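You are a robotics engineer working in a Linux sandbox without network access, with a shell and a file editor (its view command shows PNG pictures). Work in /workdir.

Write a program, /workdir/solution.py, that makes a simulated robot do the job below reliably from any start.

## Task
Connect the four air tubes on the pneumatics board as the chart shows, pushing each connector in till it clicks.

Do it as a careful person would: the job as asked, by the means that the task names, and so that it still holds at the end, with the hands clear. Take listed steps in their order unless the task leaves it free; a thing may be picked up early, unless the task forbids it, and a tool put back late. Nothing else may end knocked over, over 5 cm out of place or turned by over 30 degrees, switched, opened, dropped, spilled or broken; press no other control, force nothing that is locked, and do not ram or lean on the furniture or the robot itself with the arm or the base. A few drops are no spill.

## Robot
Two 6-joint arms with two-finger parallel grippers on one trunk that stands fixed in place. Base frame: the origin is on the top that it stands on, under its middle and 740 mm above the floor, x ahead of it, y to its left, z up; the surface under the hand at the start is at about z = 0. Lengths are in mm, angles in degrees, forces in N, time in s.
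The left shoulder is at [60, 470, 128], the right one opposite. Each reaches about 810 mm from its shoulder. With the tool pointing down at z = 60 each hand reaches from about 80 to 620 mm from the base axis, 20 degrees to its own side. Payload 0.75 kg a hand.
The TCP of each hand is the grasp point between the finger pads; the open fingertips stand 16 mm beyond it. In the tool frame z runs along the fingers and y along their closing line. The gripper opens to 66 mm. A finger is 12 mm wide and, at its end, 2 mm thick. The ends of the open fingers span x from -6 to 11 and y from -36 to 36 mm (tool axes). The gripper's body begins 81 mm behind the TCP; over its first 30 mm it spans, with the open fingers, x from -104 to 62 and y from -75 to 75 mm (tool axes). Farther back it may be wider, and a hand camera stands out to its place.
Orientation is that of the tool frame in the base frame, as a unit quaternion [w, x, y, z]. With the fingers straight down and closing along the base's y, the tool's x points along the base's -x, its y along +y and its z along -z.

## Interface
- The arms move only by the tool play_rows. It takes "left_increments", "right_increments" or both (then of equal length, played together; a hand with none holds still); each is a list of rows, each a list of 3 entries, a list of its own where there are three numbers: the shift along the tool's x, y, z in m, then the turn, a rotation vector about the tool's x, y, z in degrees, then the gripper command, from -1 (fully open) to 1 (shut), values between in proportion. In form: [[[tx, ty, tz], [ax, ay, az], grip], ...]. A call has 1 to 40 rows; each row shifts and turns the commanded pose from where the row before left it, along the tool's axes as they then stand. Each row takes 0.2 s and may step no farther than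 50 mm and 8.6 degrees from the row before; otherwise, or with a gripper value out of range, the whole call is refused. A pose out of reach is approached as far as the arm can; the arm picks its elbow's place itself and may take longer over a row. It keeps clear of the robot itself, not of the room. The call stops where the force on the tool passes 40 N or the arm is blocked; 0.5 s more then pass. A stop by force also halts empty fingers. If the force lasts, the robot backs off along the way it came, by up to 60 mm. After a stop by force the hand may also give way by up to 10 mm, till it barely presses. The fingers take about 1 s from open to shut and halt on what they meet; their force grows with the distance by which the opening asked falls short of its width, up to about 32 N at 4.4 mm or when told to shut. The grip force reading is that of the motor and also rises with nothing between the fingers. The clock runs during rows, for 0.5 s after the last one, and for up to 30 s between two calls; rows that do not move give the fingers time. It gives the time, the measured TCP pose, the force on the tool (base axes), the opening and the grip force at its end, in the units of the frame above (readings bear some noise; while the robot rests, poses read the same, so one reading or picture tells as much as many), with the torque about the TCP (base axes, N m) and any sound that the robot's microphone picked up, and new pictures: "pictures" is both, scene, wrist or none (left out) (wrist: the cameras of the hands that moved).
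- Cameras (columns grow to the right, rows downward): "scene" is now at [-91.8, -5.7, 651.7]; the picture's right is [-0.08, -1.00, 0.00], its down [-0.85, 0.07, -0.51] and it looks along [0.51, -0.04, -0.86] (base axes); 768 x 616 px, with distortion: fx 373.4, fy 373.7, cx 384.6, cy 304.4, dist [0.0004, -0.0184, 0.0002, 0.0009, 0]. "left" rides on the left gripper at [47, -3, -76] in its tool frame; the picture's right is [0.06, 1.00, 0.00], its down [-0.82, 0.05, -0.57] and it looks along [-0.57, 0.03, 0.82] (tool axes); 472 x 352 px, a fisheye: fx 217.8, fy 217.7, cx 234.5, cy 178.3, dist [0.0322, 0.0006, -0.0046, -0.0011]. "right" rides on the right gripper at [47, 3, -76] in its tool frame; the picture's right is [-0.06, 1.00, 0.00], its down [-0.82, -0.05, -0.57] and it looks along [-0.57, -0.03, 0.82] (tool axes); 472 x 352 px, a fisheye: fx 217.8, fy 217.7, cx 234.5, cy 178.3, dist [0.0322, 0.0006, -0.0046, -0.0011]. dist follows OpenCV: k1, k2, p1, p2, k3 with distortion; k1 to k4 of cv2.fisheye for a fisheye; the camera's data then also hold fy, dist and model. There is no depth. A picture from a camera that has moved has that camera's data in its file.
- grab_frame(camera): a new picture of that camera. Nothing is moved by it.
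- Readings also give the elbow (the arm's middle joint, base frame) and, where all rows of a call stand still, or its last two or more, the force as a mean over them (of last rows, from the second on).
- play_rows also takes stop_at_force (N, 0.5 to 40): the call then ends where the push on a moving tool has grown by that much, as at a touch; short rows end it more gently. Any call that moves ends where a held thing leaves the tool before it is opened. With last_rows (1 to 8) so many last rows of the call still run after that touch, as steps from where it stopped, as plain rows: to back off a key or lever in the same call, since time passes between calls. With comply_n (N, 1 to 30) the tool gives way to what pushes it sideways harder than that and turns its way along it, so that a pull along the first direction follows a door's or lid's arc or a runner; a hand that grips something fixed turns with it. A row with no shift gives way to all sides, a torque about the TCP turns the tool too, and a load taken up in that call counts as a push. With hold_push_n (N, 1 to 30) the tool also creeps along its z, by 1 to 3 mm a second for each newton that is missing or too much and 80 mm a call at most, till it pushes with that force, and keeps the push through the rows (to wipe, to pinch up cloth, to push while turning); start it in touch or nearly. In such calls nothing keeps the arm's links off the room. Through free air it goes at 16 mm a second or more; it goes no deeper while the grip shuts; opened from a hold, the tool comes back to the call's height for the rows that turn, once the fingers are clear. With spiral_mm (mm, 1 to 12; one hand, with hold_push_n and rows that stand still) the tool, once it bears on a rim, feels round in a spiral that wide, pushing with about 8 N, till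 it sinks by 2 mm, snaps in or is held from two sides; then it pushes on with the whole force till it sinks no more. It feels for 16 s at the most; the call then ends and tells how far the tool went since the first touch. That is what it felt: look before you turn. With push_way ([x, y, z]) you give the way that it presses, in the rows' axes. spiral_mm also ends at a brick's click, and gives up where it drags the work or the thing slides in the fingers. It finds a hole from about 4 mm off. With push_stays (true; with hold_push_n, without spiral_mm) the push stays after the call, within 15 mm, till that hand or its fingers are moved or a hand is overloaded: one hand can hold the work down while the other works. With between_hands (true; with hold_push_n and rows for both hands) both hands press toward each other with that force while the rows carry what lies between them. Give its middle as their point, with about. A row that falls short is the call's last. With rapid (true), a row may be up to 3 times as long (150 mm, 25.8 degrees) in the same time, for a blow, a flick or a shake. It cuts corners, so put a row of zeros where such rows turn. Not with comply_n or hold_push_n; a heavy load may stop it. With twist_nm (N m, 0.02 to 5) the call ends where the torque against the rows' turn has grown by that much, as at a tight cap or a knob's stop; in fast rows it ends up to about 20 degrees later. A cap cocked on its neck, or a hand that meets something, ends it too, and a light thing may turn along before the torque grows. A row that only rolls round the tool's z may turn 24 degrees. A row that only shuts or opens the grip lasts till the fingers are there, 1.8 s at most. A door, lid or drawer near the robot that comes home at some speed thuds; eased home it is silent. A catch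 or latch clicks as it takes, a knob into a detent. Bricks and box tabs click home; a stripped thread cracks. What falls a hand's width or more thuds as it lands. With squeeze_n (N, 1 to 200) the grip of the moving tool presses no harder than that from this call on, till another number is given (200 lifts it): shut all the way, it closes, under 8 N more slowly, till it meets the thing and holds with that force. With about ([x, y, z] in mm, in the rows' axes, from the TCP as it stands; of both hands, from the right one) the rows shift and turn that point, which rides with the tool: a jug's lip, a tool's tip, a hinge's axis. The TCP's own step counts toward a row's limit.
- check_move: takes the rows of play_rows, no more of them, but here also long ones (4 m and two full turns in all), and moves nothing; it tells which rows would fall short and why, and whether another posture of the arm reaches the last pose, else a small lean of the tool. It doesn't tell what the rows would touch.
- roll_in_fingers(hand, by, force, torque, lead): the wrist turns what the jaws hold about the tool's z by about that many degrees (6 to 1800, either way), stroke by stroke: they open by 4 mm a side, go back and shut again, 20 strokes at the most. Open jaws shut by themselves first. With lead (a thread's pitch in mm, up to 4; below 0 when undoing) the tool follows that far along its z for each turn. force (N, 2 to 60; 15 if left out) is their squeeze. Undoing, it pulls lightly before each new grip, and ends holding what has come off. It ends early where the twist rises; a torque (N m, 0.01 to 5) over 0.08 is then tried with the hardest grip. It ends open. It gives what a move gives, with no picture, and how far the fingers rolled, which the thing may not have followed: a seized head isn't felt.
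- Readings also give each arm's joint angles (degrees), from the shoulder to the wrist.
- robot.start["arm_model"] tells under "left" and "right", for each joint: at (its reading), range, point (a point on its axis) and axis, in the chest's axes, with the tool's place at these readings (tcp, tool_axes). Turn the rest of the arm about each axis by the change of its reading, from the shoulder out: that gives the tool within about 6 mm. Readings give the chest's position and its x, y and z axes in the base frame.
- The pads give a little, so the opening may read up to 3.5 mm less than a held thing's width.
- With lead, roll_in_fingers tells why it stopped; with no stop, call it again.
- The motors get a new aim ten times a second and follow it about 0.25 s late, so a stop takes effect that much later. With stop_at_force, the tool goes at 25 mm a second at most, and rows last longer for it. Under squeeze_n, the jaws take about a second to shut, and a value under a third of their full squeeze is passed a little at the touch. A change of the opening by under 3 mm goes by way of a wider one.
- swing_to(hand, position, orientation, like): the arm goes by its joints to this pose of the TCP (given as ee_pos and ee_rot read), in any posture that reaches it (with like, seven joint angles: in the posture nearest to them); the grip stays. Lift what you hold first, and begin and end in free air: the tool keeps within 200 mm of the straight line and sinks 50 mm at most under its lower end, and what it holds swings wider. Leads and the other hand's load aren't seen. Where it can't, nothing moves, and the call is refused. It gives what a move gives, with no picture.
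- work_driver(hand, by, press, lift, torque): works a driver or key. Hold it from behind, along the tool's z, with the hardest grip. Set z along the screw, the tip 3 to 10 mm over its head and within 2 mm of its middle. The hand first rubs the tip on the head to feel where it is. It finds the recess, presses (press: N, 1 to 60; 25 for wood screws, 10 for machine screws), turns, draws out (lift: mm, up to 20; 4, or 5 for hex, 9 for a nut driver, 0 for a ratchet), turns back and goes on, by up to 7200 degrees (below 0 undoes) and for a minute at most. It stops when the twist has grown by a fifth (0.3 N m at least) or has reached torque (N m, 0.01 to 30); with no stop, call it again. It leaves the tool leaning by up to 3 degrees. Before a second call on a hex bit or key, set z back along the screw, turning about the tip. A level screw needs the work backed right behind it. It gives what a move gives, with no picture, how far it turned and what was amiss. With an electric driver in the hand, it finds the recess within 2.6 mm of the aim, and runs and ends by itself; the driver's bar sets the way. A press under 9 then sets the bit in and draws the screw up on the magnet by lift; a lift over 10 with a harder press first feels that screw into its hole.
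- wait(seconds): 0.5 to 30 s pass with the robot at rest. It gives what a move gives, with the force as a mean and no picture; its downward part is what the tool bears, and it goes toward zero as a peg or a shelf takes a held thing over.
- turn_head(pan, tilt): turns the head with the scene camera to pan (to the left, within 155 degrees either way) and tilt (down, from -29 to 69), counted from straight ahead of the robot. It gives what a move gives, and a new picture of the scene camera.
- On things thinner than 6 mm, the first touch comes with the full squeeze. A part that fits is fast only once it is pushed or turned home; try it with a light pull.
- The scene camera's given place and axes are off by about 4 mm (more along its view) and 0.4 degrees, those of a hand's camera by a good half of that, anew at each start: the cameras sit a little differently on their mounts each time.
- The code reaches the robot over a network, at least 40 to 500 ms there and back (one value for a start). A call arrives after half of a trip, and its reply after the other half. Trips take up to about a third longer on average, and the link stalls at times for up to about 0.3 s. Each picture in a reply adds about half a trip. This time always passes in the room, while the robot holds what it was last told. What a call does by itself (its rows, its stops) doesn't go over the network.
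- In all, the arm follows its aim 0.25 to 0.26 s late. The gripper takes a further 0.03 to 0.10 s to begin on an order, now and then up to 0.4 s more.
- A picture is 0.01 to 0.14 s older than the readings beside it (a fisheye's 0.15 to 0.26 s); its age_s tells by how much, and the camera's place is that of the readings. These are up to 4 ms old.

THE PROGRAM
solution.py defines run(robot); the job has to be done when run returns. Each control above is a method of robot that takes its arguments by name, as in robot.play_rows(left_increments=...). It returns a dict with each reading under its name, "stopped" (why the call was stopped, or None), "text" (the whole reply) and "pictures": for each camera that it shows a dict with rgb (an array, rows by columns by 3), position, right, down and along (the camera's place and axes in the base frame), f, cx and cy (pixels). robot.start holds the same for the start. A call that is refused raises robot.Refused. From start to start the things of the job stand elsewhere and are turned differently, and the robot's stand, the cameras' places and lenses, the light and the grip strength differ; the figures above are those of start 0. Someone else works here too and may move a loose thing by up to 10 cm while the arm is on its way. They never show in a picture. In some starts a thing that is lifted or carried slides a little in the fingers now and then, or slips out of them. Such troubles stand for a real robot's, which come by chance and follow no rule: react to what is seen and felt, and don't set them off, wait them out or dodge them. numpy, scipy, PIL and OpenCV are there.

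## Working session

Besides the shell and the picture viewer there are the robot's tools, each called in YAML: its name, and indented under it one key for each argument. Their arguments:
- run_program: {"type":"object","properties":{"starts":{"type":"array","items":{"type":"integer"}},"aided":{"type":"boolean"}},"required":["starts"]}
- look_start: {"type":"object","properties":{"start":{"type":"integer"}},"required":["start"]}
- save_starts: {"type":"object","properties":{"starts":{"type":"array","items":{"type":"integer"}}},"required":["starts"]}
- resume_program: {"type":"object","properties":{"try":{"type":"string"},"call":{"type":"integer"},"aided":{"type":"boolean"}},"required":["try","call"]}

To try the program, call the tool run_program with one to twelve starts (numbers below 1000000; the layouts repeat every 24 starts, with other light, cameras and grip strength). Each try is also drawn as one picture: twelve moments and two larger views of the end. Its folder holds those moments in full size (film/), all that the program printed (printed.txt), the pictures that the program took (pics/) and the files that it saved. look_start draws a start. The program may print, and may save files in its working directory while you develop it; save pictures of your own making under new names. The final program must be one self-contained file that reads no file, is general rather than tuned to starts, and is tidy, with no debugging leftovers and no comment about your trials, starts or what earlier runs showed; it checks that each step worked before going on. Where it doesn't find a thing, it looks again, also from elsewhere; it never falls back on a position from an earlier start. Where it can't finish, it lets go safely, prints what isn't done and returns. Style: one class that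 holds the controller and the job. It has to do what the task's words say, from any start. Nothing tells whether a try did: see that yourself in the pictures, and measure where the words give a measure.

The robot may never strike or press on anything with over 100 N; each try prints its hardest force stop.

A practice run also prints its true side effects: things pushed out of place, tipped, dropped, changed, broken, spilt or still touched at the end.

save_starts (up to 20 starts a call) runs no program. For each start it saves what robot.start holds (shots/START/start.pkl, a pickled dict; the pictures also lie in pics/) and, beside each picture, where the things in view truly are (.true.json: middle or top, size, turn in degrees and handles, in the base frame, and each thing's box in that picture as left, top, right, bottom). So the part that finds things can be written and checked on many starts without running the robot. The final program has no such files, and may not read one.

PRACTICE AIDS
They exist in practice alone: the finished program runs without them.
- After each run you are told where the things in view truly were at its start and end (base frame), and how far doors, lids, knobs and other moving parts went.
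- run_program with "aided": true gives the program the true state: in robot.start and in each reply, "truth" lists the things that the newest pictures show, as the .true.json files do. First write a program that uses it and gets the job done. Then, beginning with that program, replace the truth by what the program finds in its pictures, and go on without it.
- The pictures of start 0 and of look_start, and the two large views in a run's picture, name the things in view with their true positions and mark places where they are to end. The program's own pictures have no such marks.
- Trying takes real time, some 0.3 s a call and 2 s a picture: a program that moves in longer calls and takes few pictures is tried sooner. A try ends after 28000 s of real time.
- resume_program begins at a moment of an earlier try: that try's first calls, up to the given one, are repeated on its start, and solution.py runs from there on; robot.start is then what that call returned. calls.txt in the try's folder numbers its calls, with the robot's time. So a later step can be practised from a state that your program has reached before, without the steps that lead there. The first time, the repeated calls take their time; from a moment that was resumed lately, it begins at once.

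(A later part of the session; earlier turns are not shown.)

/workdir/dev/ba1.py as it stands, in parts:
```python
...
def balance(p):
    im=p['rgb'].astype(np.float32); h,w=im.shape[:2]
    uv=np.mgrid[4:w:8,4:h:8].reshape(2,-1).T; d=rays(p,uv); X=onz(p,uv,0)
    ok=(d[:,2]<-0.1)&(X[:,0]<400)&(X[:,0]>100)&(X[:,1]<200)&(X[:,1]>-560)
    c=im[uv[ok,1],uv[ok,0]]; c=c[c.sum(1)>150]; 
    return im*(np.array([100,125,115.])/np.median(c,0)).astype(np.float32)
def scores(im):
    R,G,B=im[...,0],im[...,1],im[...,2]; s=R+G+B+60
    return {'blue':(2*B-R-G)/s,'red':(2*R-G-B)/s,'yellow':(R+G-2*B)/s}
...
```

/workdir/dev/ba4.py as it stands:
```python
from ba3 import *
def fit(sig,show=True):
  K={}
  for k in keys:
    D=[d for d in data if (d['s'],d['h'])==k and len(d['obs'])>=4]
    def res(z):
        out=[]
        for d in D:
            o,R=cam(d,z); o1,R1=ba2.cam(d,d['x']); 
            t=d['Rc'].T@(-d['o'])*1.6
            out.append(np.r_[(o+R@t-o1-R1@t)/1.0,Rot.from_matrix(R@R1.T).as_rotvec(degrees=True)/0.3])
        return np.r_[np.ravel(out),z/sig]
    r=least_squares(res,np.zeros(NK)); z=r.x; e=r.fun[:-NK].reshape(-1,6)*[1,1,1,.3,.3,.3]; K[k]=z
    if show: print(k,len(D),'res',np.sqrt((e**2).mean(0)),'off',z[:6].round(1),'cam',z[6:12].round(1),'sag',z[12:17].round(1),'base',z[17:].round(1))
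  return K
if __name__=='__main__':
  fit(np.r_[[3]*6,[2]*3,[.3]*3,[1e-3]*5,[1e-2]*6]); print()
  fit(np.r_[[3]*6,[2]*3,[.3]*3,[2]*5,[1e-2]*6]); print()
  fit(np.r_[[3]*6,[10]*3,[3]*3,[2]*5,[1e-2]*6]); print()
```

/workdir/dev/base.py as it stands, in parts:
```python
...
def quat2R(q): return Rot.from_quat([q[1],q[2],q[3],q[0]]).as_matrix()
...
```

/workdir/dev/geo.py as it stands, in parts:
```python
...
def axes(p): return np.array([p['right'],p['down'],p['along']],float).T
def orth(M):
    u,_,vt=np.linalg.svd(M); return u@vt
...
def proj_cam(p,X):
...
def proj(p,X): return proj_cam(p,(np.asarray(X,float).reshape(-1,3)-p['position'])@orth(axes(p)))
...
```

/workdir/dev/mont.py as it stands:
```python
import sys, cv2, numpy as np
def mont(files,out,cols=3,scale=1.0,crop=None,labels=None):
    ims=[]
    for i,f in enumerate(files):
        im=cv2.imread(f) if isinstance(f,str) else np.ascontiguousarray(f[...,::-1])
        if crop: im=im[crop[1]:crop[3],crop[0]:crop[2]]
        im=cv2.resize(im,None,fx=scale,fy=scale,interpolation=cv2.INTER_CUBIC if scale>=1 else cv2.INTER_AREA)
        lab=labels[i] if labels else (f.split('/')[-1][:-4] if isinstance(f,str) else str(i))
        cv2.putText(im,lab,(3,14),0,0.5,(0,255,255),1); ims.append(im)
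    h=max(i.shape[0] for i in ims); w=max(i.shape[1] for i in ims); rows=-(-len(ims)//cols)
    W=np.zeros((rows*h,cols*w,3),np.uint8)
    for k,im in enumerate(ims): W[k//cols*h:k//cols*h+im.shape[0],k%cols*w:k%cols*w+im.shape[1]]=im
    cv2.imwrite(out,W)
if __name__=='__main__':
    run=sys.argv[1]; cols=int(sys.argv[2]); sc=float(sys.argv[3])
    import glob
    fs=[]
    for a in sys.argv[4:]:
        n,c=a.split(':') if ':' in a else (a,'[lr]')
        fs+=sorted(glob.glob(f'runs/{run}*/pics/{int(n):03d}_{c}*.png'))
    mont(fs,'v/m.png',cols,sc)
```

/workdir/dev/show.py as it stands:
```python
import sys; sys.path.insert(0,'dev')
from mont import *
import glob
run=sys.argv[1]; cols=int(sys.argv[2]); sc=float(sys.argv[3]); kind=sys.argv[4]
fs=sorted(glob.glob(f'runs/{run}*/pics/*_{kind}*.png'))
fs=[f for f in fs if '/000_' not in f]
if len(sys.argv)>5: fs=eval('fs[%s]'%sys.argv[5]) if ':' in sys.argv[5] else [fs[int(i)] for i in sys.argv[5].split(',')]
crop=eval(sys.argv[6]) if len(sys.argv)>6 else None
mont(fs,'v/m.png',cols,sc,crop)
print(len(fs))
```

```bash
cd /workdir; echo "PP=$PYTHONPATH"; time python3 dev/ba4.py
```

```text
(0, 'left') 8 res [0.99 0.63 1.21 0.18 0.23 0.23] off [ 0.7  1.1 -1.3 -3.3  1.3 -2.2] cam [-5.5 -0.9  3.5  0.5  0.3  0. ] sag [-0.  0. -0.  0. -0.] base [ 0. -0.  0. -0.  0. -0.]
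(0, 'right') 15 res [1.39 1.86 2.03 0.38 0.27 0.29] off [-0.2  0.7 -0.4 -0.9  2.1  1.1] cam [-11.8   0.3   0.7  -0.5   0.8  -0. ] sag [-0.  0.  0.  0. -0.] base [ 0.  0. -0.  0.  0. -0.]
(1, 'left') 7 res [1.07 0.75 1.19 0.16 0.24 0.09] off [-0.   0.2 -0.2 -0.6  0.6  2.3] cam [-4.4  0.5  0.2  0.5  1.1 -0. ] sag [-0. -0. -0.  0. -0.] base [ 0. -0.  0. -0.  0.  0.]
(1, 'right') 13 res [0.79 0.79 1.3  0.14 0.18 0.22] off [-0.6  0.1  0.   2.  -1.3 -0.2] cam [ 0.4  2.9 -2.3  0.1  0.8 -0.1] sag [-0. -0.  0. -0. -0.] base [-0.  0.  0.  0.  0. -0.]
(10, 'left') 4 res [1.15 0.62 0.8  0.12 0.29 0.14] off [-1.   0.9 -1.1  0.6  3.1 -3.1] cam [-4.9  1.4  1.7  0.5  0.8  0. ] sag [ 0.  0. -0.  0. -0.] base [ 0. -0.  0. -0.  0.  0.]
(10, 'right') 17 res [0.74 0.88 1.45 0.28 0.29 0.15] off [ 1.6  0.2 -0.2 -3.1 -1.3  6.2] cam [-6.9  2.8  7.8 -0.   0.9  0. ] sag [ 0. -0.  0. -0. -0.] base [-0.  0. -0.  0.  0.  0.]

(0, 'left') 8 res [1.03 0.59 0.89 0.21 0.23 0.12] off [ 0.7  1.7 -1.5 -3.2  1.3 -2.3] cam [-4.9 -0.6  3.5  0.4  0.3  0. ] sag [-0.6  0.  -0.3  0.2 -1.1] base [ 0. -0.  0. -0.  0. -0.]
(0, 'right') 15 res [1.26 1.58 1.63 0.47 0.25 0.22] off [-0.4  1.5 -1.  -0.9  2.5  0.7] cam [-10.    0.3   1.2  -0.6   0.5  -0. ] sag [-0.7 -0.   0.6  0.4 -1.4] base [ 0.  0. -0.  0.  0. -0.]
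(1, 'left') 7 res [1.04 0.76 0.9  0.16 0.24 0.09] off [-0.2  0.8  0.   0.3  0.3  1.7] cam [-3.4  0.8  0.3  0.3  0.9 -0. ] sag [-0.7 -0.7 -1.1  1.2  0.8] base [ 0. -0.  0. -0.  0.  0.]
(1, 'right') 13 res [0.77 0.64 1.19 0.11 0.16 0.2 ] off [-0.6  0.3  0.7  1.9 -1.  -0.3] cam [ 0.8  3.2 -2.  -0.   0.8 -0.1] sag [-0.2 -1.   0.7 -0.1 -0.9] base [-0.  0.  0.  0.  0. -0.]
(10, 'left') 4 res [1.03 0.7  0.46 0.14 0.2  0.11] off [-1.3  0.6 -2.2  2.1  2.7 -3.7] cam [-4.1  0.9  1.7  0.2  0.6  0. ] sag [ 0.2  1.2 -2.4  0.7  1.4] base [ 0. -0.  0. -0.  0.  0.]
(10, 'right') 17 res [0.71 0.92 1.38 0.21 0.28 0.11] off [ 1.6  0.2  0.3 -3.3 -1.1  6.2] cam [-5.9  3.   8.1 -0.1  1.   0. ] sag [-0.  -0.7  0.4 -0.5 -1. ] base [ 0.  0. -0.  0.  0.  0.]

(0, 'left') 8 res [0.91 0.52 0.98 0.21 0.2  0.11] off [ 0.8  1.3 -1.3 -3.4  1.3 -1.2] cam [-6.1  0.1  4.1  0.5  0.4  1. ] sag [-0.4  0.2  0.   0.1 -1.4] base [ 0. -0.  0. -0.  0. -0.]
(0, 'right') 15 res [1.17 1.64 1.59 0.46 0.23 0.22] off [-0.2  1.3 -0.8 -0.9  2.4  0.5] cam [-11.7   0.4   1.   -0.6   0.6   0.4] sag [-0.5  0.1  0.7  0.4 -1.4] base [ 0.  0. -0.  0.  0. -0.]
(1, 'left') 7 res [0.91 0.65 0.7  0.21 0.16 0.1 ] off [-0.1  0.4 -0.1 -0.4  0.4  1.2] cam [-3.5  0.4  0.5  0.4  1.5 -1. ] sag [-0.4 -0.4 -1.   0.5 -0. ] base [ 0. -0. -0. -0.  0.  0.]
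(1, 'right') 13 res [0.82 0.63 1.18 0.1  0.15 0.18] off [-0.6  0.2  0.5  1.8 -1.1 -0.1] cam [ 1.   3.1 -2.3  0.   1.  -0.2] sag [-0.1 -0.7  0.4 -0.4 -1. ] base [-0. -0. -0.  0.  0. -0.]
(10, 'left') 4 res [0.55 0.35 0.16 0.1  0.11 0.18] off [-0.7  0.5 -1.3  0.4  3.  -1.4] cam [-7.4  2.9  2.5  0.6  1.2  1.2] sag [ 0.1  0.7 -0.6  0.  -0.3] base [ 0.  0.  0. -0.  0.  0.]
(10, 'right') 17 res [0.66 0.95 1.29 0.22 0.25 0.12] off [ 1.7 -0.2  0.4 -3.4 -1.2  3.2] cam [-6.8  5.2  9.  -0.   1.2  3.1] sag [ 0.2 -0.6  0.3 -0.5 -1.3] base [ 0.  0. -0.  0.  0.  0.]

real	0m7.405s
user	0m7.341s
sys	0m0.280s
```

```bash
cd /workdir; python3 dev/show.py 006_start1/ 3 1.0 r '0:24:3' 2>/dev/null || true; python3 - <<'EOF'
import sys; sys.path.insert(0,'dev')
from mont import *
import glob
fs=sorted(glob.glob('runs/006_start1/pics/*_right.png'))[1:]
fl=sorted(glob.glob('runs/006_start1/pics/*_left.png'))[1:]
mont([fs[i] for i in (2,7,11,15,19,23)]+[fl[i] for i in (1,4,8)],'v/m.png',3,1.1)
EOF
```

```text
(no output)
```

View /workdir/v/m.png

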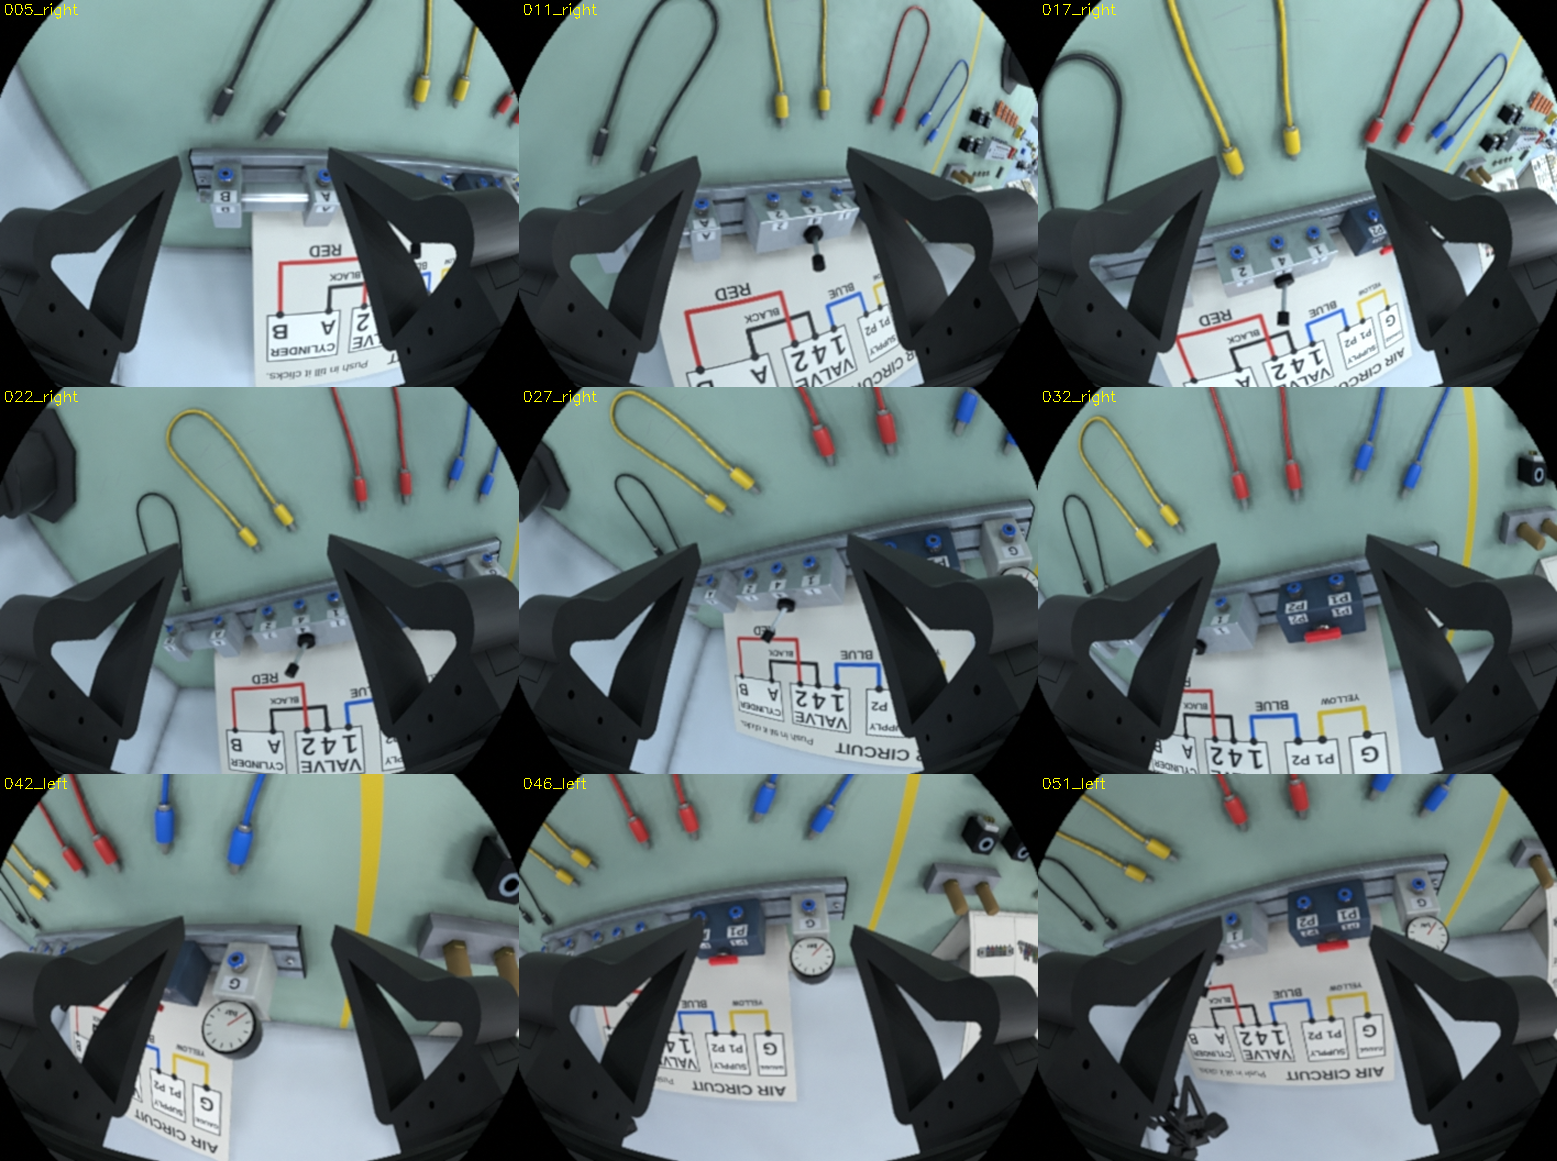

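```bash
cd /workdir; cat > dev/ortho.py <<'EOF'
import sys; sys.path.insert(0,'dev')
from ba1 import *
def ortho(p,im,z,x0=520,x1=120,y0=220,y1=-560,s=1.0):
    xs=np.arange(x0,x1,-s); ys=np.arange(y0,y1,-s); X,Y=np.meshgrid(xs,ys,indexing='ij')
    uv=proj(p,np.c_[X.ravel(),Y.ravel(),np.full(X.size,z)]).reshape(*X.shape,2).astype(np.float32)
    return cv2.remap(im,uv[...,0],uv[...,1],cv2.INTER_CUBIC)
if __name__=='__main__':
    out=[]
    for s in map(int,sys.argv[1:]):
        p=pickle.load(open(f'shots/{s}/start.pkl','rb'))['pictures']['scene']
        out.append(np.clip(ortho(p,balance(p),6.5)*1.3,0,255).astype(np.uint8))
    mont(out,'v/m.png',2,1,labels=sys.argv[1:])
EOF
python3 dev/ortho.py 3 4 6 10 12 13 14 16
```

```text
(no output)
```

View /workdir/v/m.png

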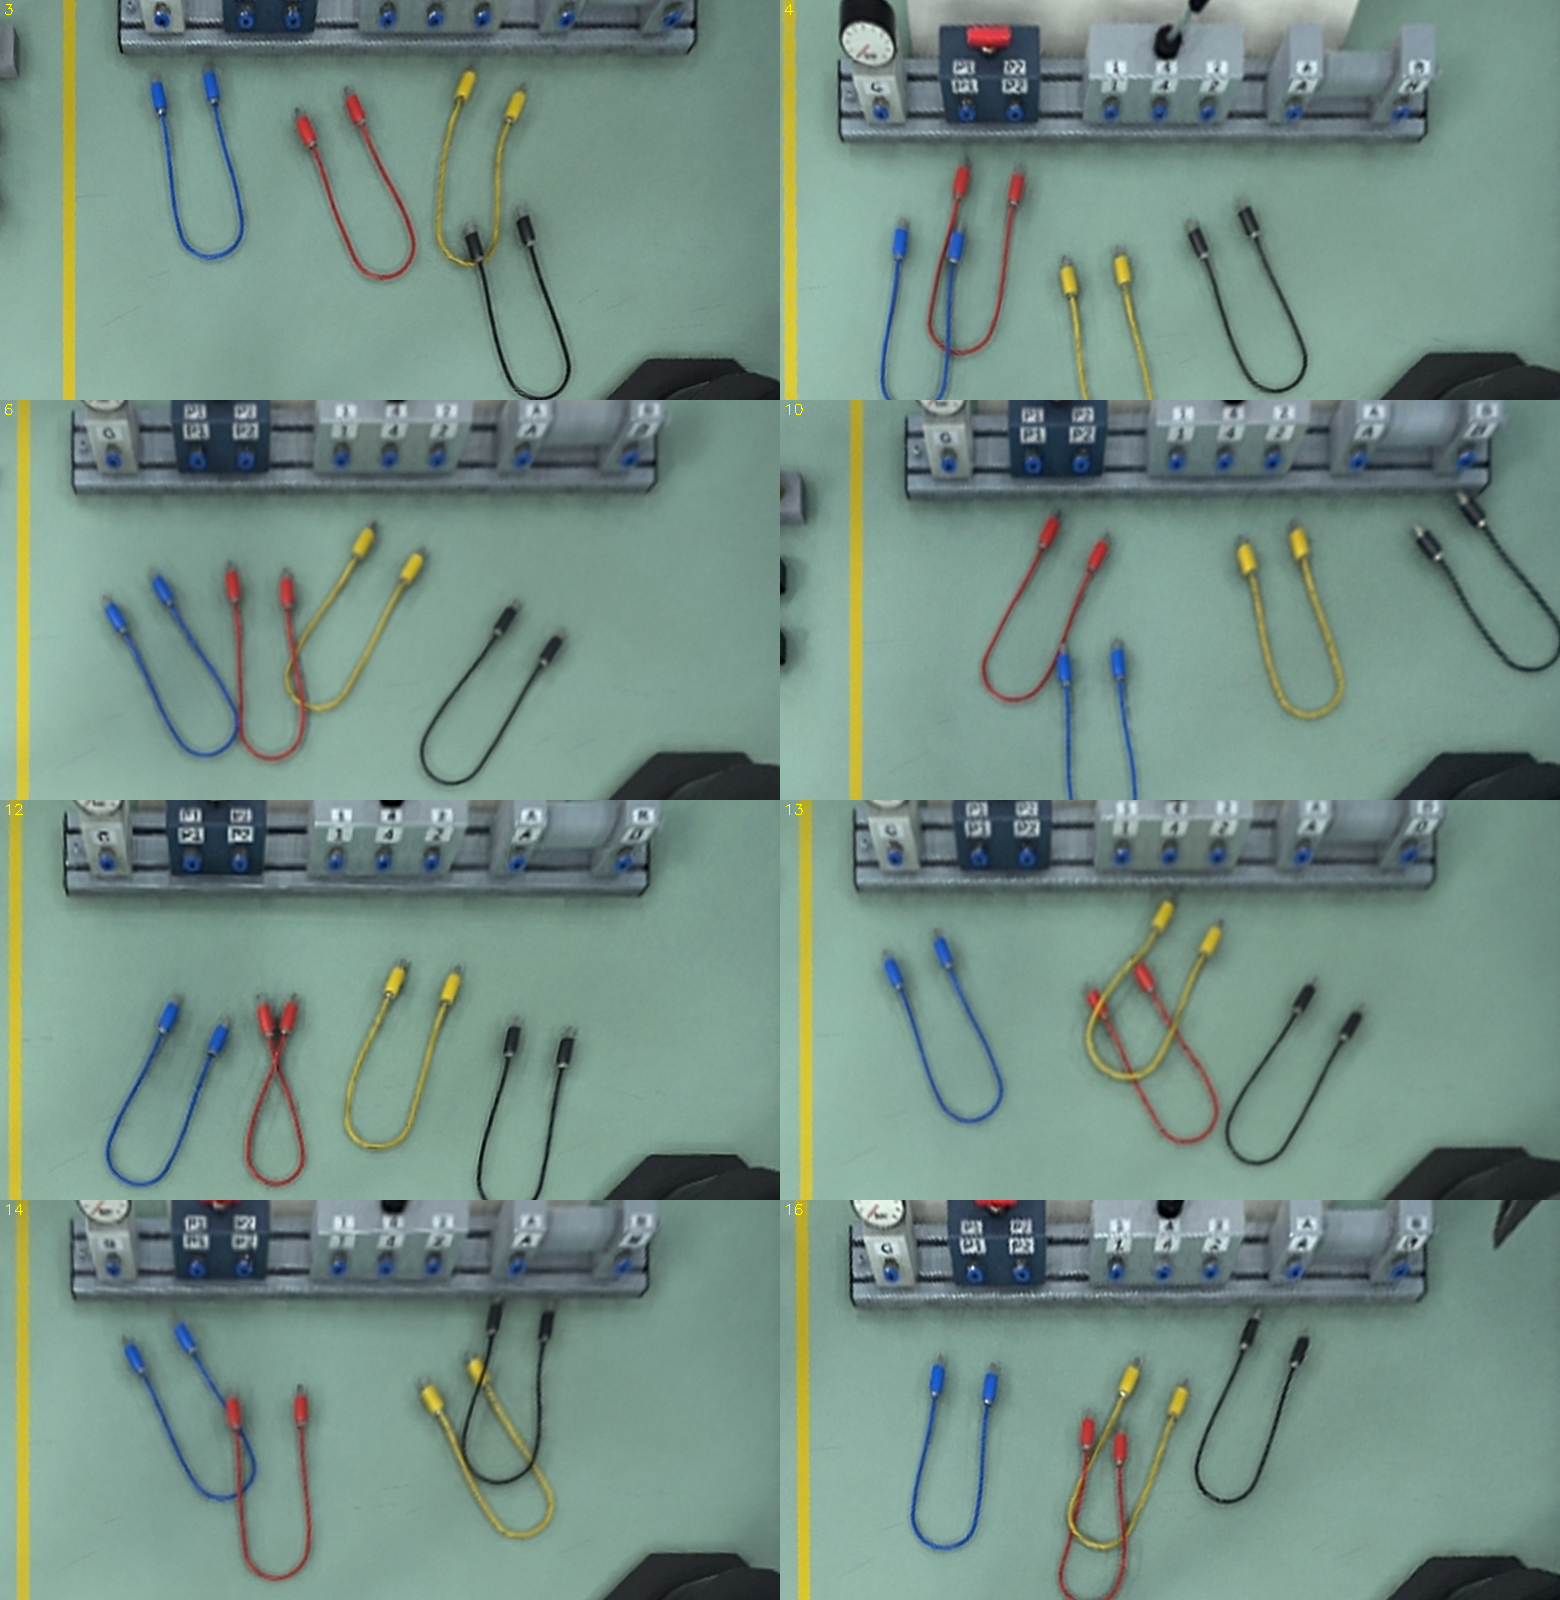

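```bash
cd /workdir; cat > dev/p1.py <<'EOF'
import sys; sys.path.insert(0,'dev')
from ba1 import *
PY=-np.array([0,80,125,215,260,305,385,485.])
def plane(p,im,origin,du,dv,nu,nv):
    U,V=np.meshgrid(np.arange(nu),np.arange(nv)); X=origin+U[...,None]*du+V[...,None]*dv
    uv=proj(p,X.reshape(-1,3)).reshape(nv,nu,2).astype(np.float32)
    return cv2.remap(im,uv[...,0],uv[...,1],cv2.INTER_LINEAR)
def board(p,im):
    b=np.clip((scores(im)['blue']-0.2)/0.3,0,1)
    o=np.array([580,230,42.]); m=plane(p,b,o,np.array([0,-1.,0]),np.array([-1.,0,0]),900,290)
    r=cv2.GaussianBlur(m,(0,0),4)-cv2.GaussianBlur(m,(0,0),9); r=np.clip(r,0,0.25)
    best=None
    for yaw in np.radians(np.arange(-10,10.1,0.5)):
        acc=0
        for y in PY:
            M=np.float32([[1,0,-y*np.cos(yaw)],[0,1,y*np.sin(yaw)]]); acc=acc+cv2.warpAffine(r,M,(350,290),flags=cv2.INTER_LINEAR|cv2.WARP_INVERSE_MAP)
        acc=cv2.GaussianBlur(acc,(0,0),1.5); v,u=np.unravel_index(acc.argmax(),acc.shape)
        if best is None or acc[v,u]>best[0]: best=(acc[v,u],o[0]-v,o[1]-u,np.degrees(yaw))
    return best
if __name__=='__main__':
    out=[]
    for s in range(24):
        p=pickle.load(open(f'shots/{s}/start.pkl','rb'))['pictures']['scene']; im=balance(p)
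        sc,x,y,yaw=board(p,im); print(s,round(sc,2),x,y,round(yaw,1))
        up=np.array([np.sin(np.radians(29)),0,np.cos(np.radians(29))])
        c=plane(p,im,np.array([x+82,y+40,0])+up*320,np.array([0,-1.,0]),-up,560,320)
        out.append(np.clip(c,0,255).astype(np.uint8))
    mont(out[:12],'v/m.png',3,0.95)
EOF
python3 dev/p1.py
```

```text
0 1.98 419.0 107.0 0.0
1 1.97 417.0 106.0 0.0
2 1.99 381.0 101.0 -0.5
3 2.0 469.0 55.0 0.0
4 1.93 379.0 108.0 0.0
5 1.99 423.0 102.0 0.5
6 1.99 429.0 99.0 0.0
7 1.98 417.0 109.0 0.5
8 1.99 430.0 100.0 0.0
9 1.96 429.0 100.0 0.0
10 1.99 423.0 46.0 0.5
11 1.99 425.0 102.0 0.0
12 1.99 426.0 106.0 0.0
13 1.99 429.0 98.0 0.5
14 1.94 421.0 102.0 0.5
15 1.98 419.0 108.0 -0.5
16 1.98 415.0 103.0 0.5
17 1.98 424.0 100.0 -0.5
18 1.96 426.0 109.0 0.0
19 1.98 464.0 53.0 0.0
20 1.95 459.0 60.0 0.0
21 2.0 371.0 65.0 0.0
22 1.94 371.0 103.0 0.0
23 1.83 434.0 109.0 0.0
```

View /workdir/v/m.png

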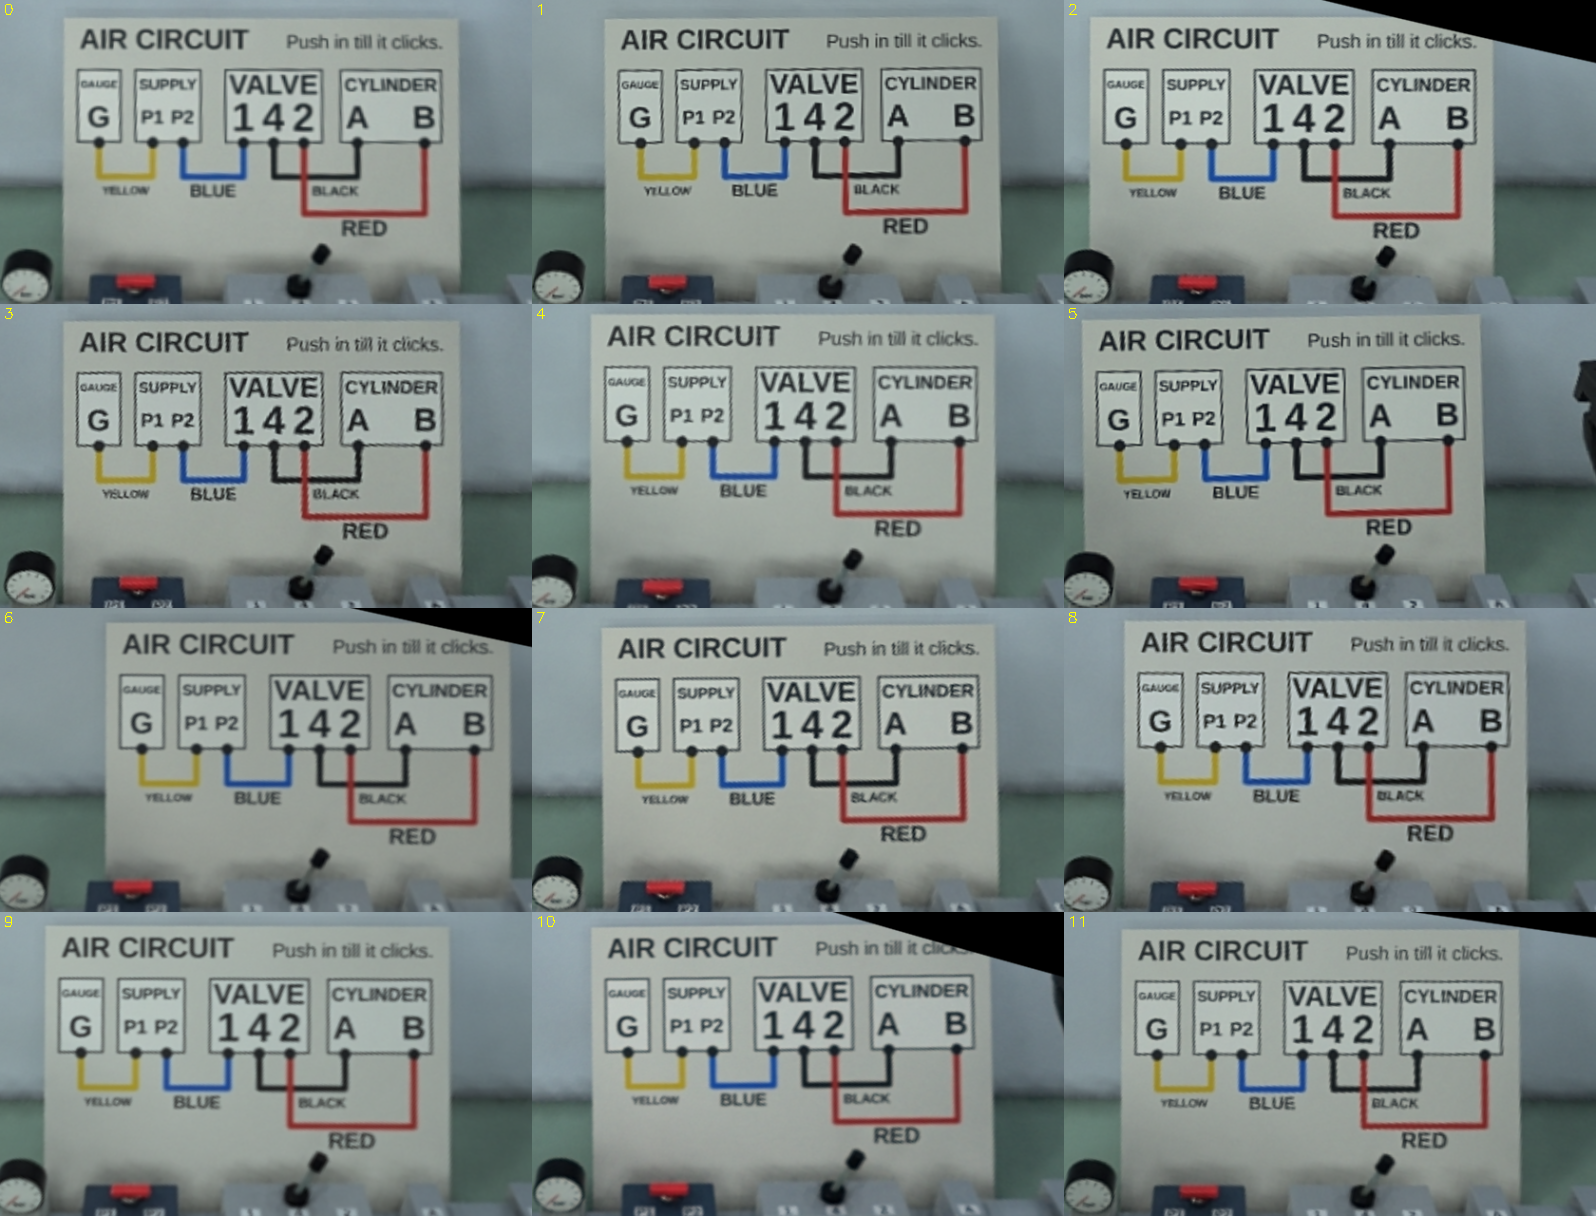

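```bash
cd /workdir; df -h . | tail -1; nproc; free -g | head -2; python3 - <<'EOF'
import sys; sys.path.insert(0,'dev')
from ba1 import *
import json,glob
for s in range(0,24,1):
    st=pickle.load(open(f'shots/{s}/start.pkl','rb'))
    o=[]
    for h in('left','right'):
        p=st['pictures'][h]; R=quat2R(st[h+'_ee_rot']); o.append((R.T@(np.array(p['position'])-st[h+'_ee_pos'])).round(1)); o.append(np.array([p['f'],p['cx'],p['cy']]))
    T=json.load(open(glob.glob(f'shots/{s}/pics/*scene.true.json')[0]))
    T=T if isinstance(T,list) else T.get('things',T)
    if s%3==0: print(s,st['chest position'],*o,st['right_ee_pos'],st['left_ee_pos'],sorted({t['centre'][2] for t in T if 'connector' in t['name']}))
print(T[0]); print([k for k in st])
fs=sorted(glob.glob('runs/004_start0/pics/*_right.png')); print(len(fs))
mont(fs[1:13],'v/m.png',4,0.8)
EOF
```

```text
/dev/vda        252G  1.8G   80G   3% /
2
               total        used        free      shared  buff/cache   available
Mem:               3           0           3           0           0           3
0 [0.1, -0.0, 128.1] [ 47.8  -3.9 -76.4] [217.8 234.5 178.3] [ 47.6   2.9 -76.3] [217.8 234.5 178.3] [335.5, -360.1, 267.4] [395.9, 468.1, 260.8] [7.0]
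3 [-0.0, 0.1, 127.9] [ 46.8  -4.3 -76.4] [217.8 234.5 178.3] [ 46.8   2.6 -76.4] [217.8 234.5 178.3] [294.2, -358.4, 360.8] [300.2, 469.8, 324.1] [7.0]
6 [0.0, 0.1, 127.9] [ 46.   -3.8 -75.9] [217.8 234.5 178.3] [ 46.8   2.3 -76.1] [217.8 234.5 178.3] [331.8, -398.2, 288.7] [396.3, 468.9, 282.0] [7.0]
9 [-0.1, -0.2, 127.8] [ 46.8  -4.5 -76.5] [217.8 234.5 178.3] [ 47.4   2.7 -76.6] [217.8 234.5 178.3] [285.0, -339.6, 300.1] [396.2, 469.6, 293.3] [7.0]
12 [-0.1, -0.1, 127.9] [ 47.7  -2.  -76.2] [217.8 234.5 178.3] [ 47.1   3.3 -76. ] [217.8 234.5 178.3] [313.9, -328.4, 301.1] [396.6, 471.6, 293.0] [7.0, 9.0]
15 [-0.1, 0.1, 127.9] [ 45.8  -1.8 -76.4] [217.8 234.5 178.3] [ 46.8   3.2 -76.5] [217.8 234.5 178.3] [382.9, -369.9, 267.0] [395.9, 471.1, 260.6] [7.0]
18 [0.1, -0.1, 128.0] [ 46.   -3.2 -76.3] [217.8 234.5 178.3] [ 46.9   2.4 -76.3] [217.8 234.5 178.3] [287.3, -304.2, 329.4] [300.5, 469.2, 323.3] [7.0]
21 [-0.0, 0.0, 128.0] [ 47.4  -1.6 -76.2] [217.8 234.5 178.3] [ 46.6   3.1 -76.4] [217.8 234.5 178.3] [363.6, -405.9, 267.8] [395.9, 470.2, 261.2] [6.0, 7.0]
{'name': 'yellow air tube', 'centre': [293.0, -165.0, 3.0], 'corners': [[229.0, -155.0, 2.0], [351.0, -227.0, 7.0], [377.0, -180.0, 7.0], [251.0, -117.0, 2.0]], 'top_z': 7.0, 'box': [337, 220, 371, 283]}
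['stopped', 'text', 't', 'left_ee_pos', 'left_ee_rot', 'left_wrist_force', 'left_wrist_torque', 'left_grip_width', 'left_gripper_force', 'left_joint angles', 'left_elbow', 'right_ee_pos', 'right_ee_rot', 'right_wrist_force', 'right_wrist_torque', 'right_grip_width', 'right_gripper_force', 'right_joint angles', 'right_elbow', 'chest position', 'chest axes', 'head pan, tilt', 'pictures', 'arm_model']
14
```

View /workdir/v/m.png

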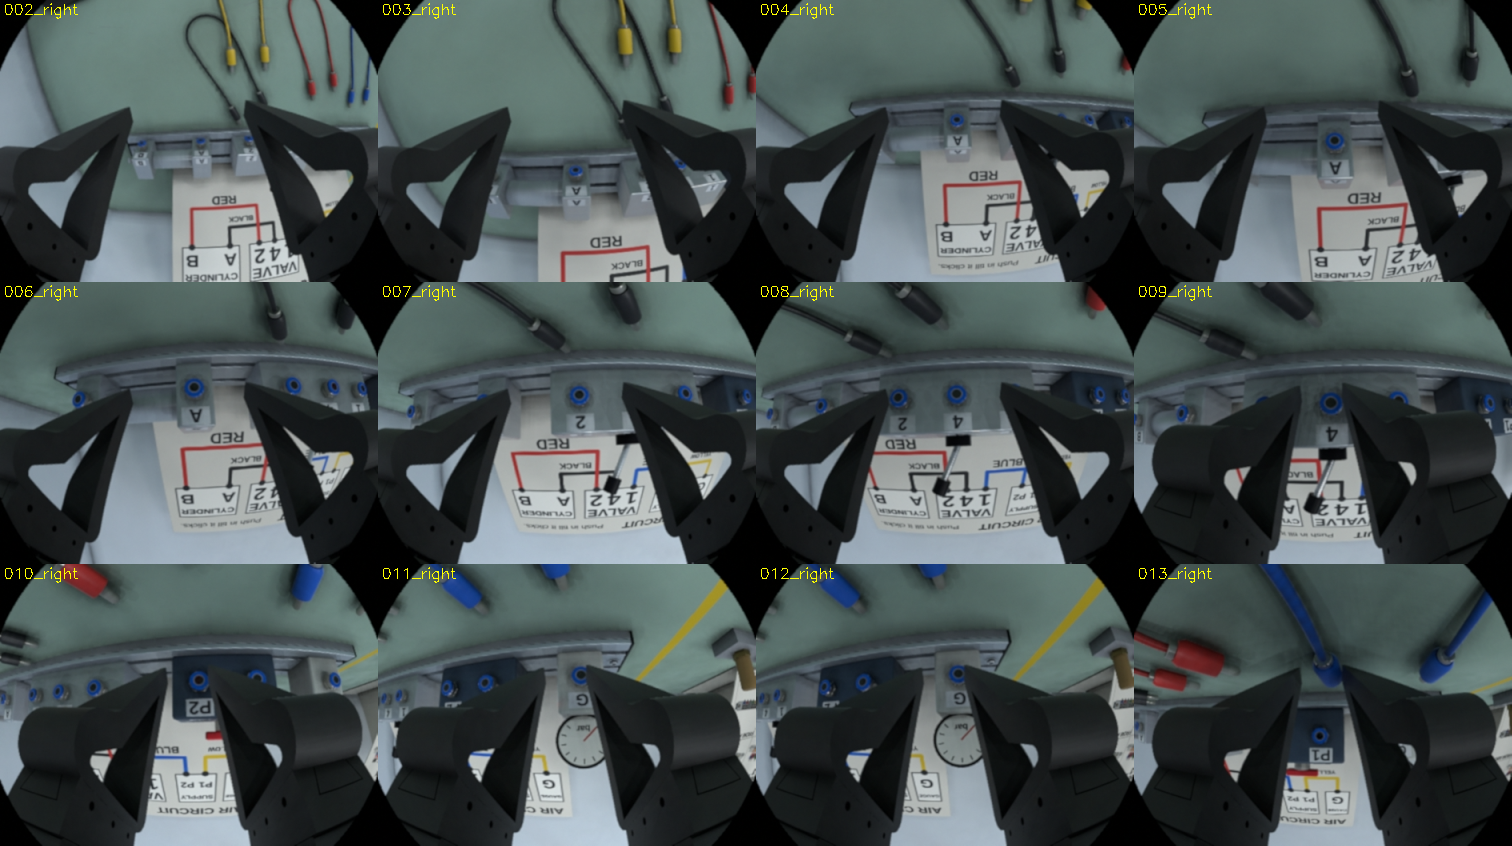

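```bash
cd /workdir; python3 - <<'EOF'
import cv2,numpy as np
out=[]
for n in (168,167,165):
    im=cv2.imread(f'runs/010_start0/pics/{n}_right.png'); im=np.clip(im.astype(float)*1.8,0,255).astype(np.uint8)
    im=cv2.resize(im[110:],None,fx=2.5,fy=2.5,interpolation=cv2.INTER_CUBIC)
    for u in range(0,472,20):
        cv2.line(im,(int((u+.5)*2.5),0),(int((u+.5)*2.5),im.shape[0]),(0,255,255) if u%100==0 else (90,130,130),1); cv2.putText(im,str(u),(int(u*2.5)+2,10),0,0.35,(0,0,255),1)
    for v in range(120,352,20):
        cv2.line(im,(0,int((v+.5-110)*2.5)),(im.shape[1],int((v+.5-110)*2.5)),(0,255,255) if v%100==0 else (90,130,130),1); cv2.putText(im,str(v),(2,int((v-110)*2.5)-2),0,0.35,(0,0,255),1)
    out.append(im)
cv2.imwrite('v/m.png',np.vstack(out))
EOF
```

```text
(no output)
```

View /workdir/v/m.png

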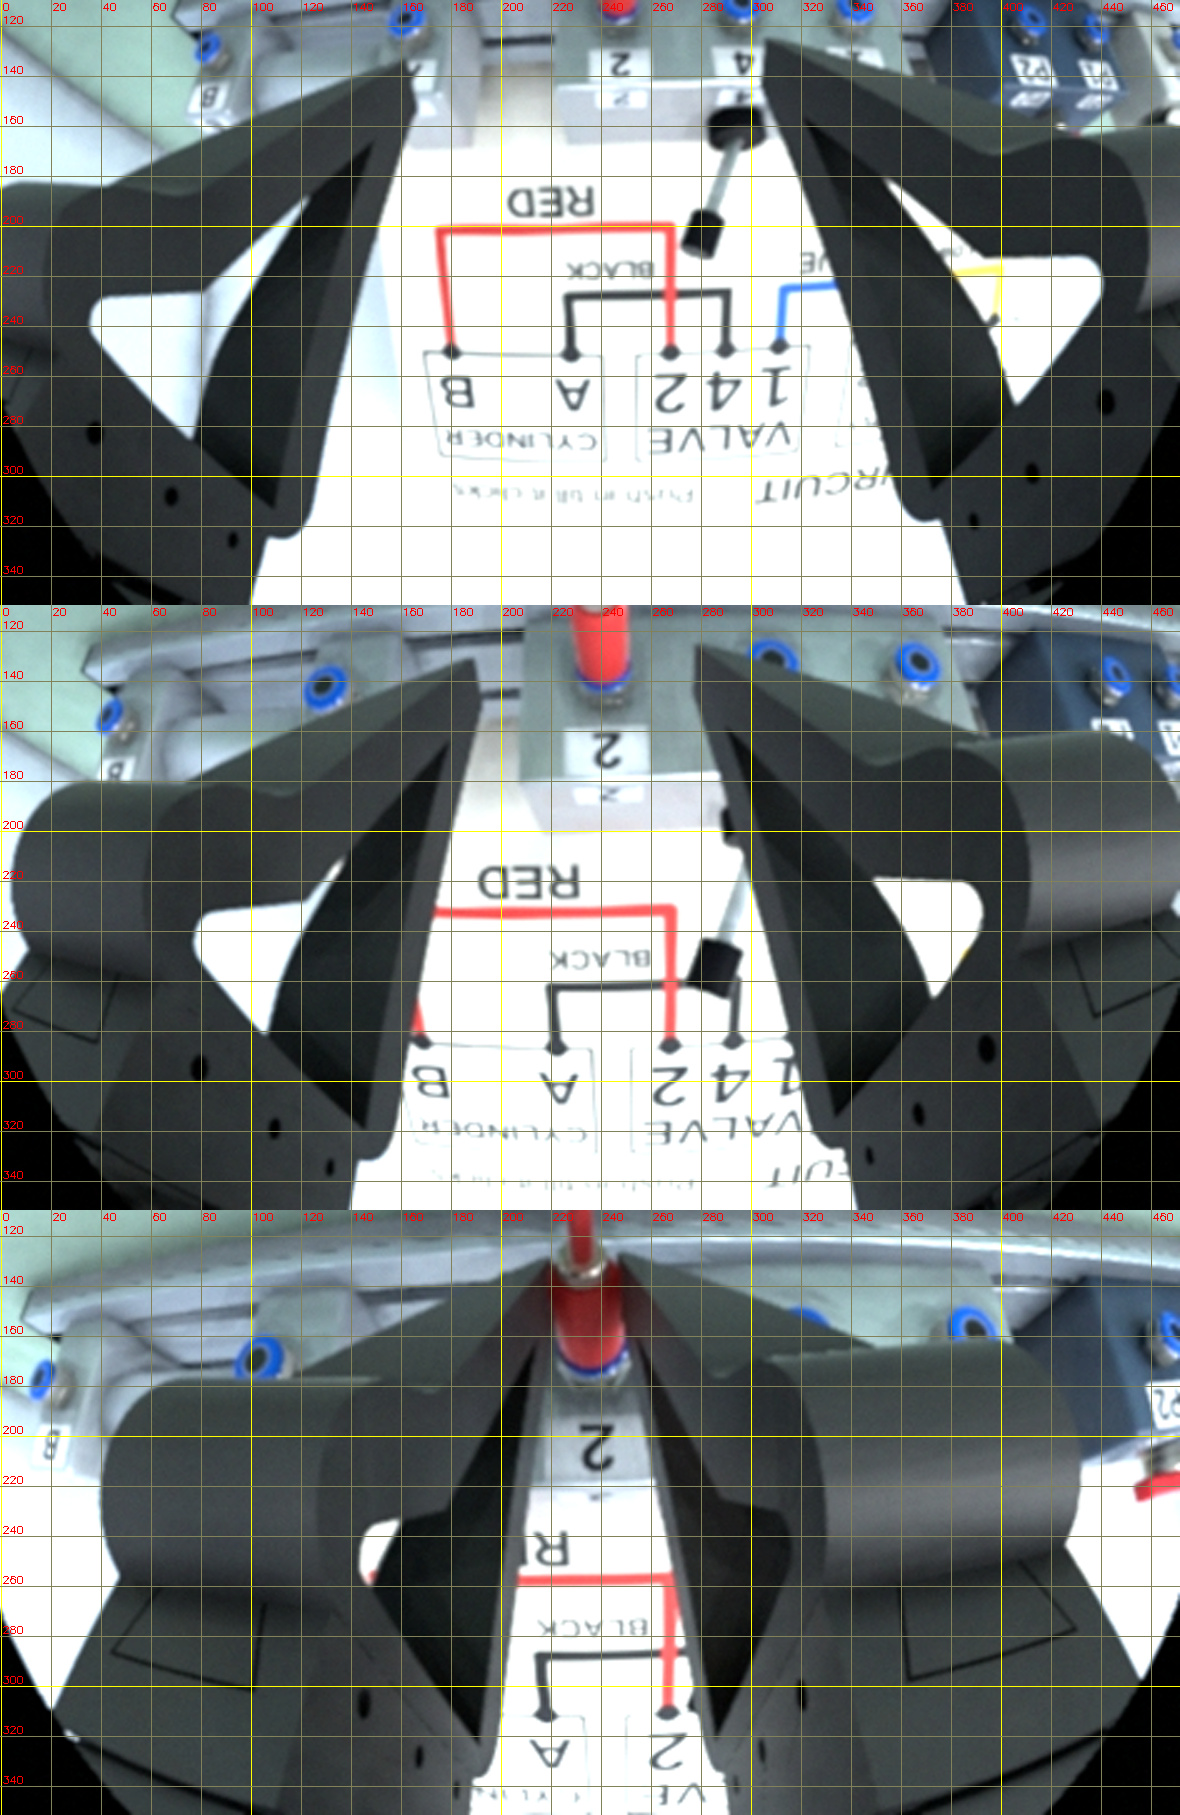

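```bash
cd /workdir; python3 - <<'EOF'
import sys; sys.path.insert(0,'dev')
from ba1 import *
L=pickle.load(open('runs/010_start0/log.pkl','rb')); r=L[-2][2]; p=r['pictures']['right']; R=quat2R(r['right_ee_rot'])
o=R.T@(np.array(p['position'])-r['right_ee_pos']); A=R.T@orth(axes(p)); print(o,A)
W=[65.4,39.3,11.5]
D={'rear':[[(163,133),(306,125)],[(189,131),(278,126)],[(219,129),(247,127)]],
'front':[[(166,157),(305,150)],[(192,155),(278,150)],[(221,152),(248,151)]],
'base':[[(123,315),(361,312)],[(157,325),(326,322)],[(197,330),(284,330)]],
'notch':[[(78,186),(398,167)],[(114,184),(368,167)],[(168,179),(305,170)]]}
for k,v in D.items():
    f=lambda z:np.ravel([proj_cam(p,(np.array([[z[0],z[3]+s*(w/2+z[1]),z[2]] for s in(-1,1)])-o)@A)-v[i] for i,w in enumerate(W)])
    s=least_squares(f,[0,0,0,0]); print(k,s.x,np.abs(s.fun).max().round(1))
# fingertip pixel in all starts
for h in('left','right'):
  out=[]
  for s in range(24):
    st=pickle.load(open(f'shots/{s}/start.pkl','rb')); p=st['pictures'][h]; g=p['rgb'][...,1].astype(float)
    R=quat2R(st[h+'_ee_rot']); o=R.T@(np.array(p['position'])-st[h+'_ee_pos']); A=R.T@orth(axes(p))
    uv=proj_cam(p,(np.array([[9,sg*34,16] for sg in(-1,1)])-o)@A)
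    u,v=uv.round().astype(int)[0]; im=p['rgb'].copy()
    for a in uv: cv2.circle(im,tuple(a.round().astype(int).tolist()),1,(255,0,0),-1)
    out.append(np.hstack([im[110:165,145:185],im[110:165,285:325]]))
  mont(out,f'v/{h}.png',8,2.4)
cv2.imwrite('v/m.png',np.vstack([cv2.imread('v/left.png'),cv2.imread('v/right.png')]))
EOF
```

```text
[ 46.84   2.56 -76.6 ] [[-0.06 -0.82 -0.57]
 [ 1.   -0.05 -0.03]
 [-0.   -0.57  0.82]]
rear [10.49  0.59 15.36 -0.04] 0.5
front [-0.51  0.5  12.52 -0.07] 0.9
base [-24.48   7.8  -56.27   0.15] 5.1
notch [ 20.45   9.93 -37.59   1.61] 6.3
```

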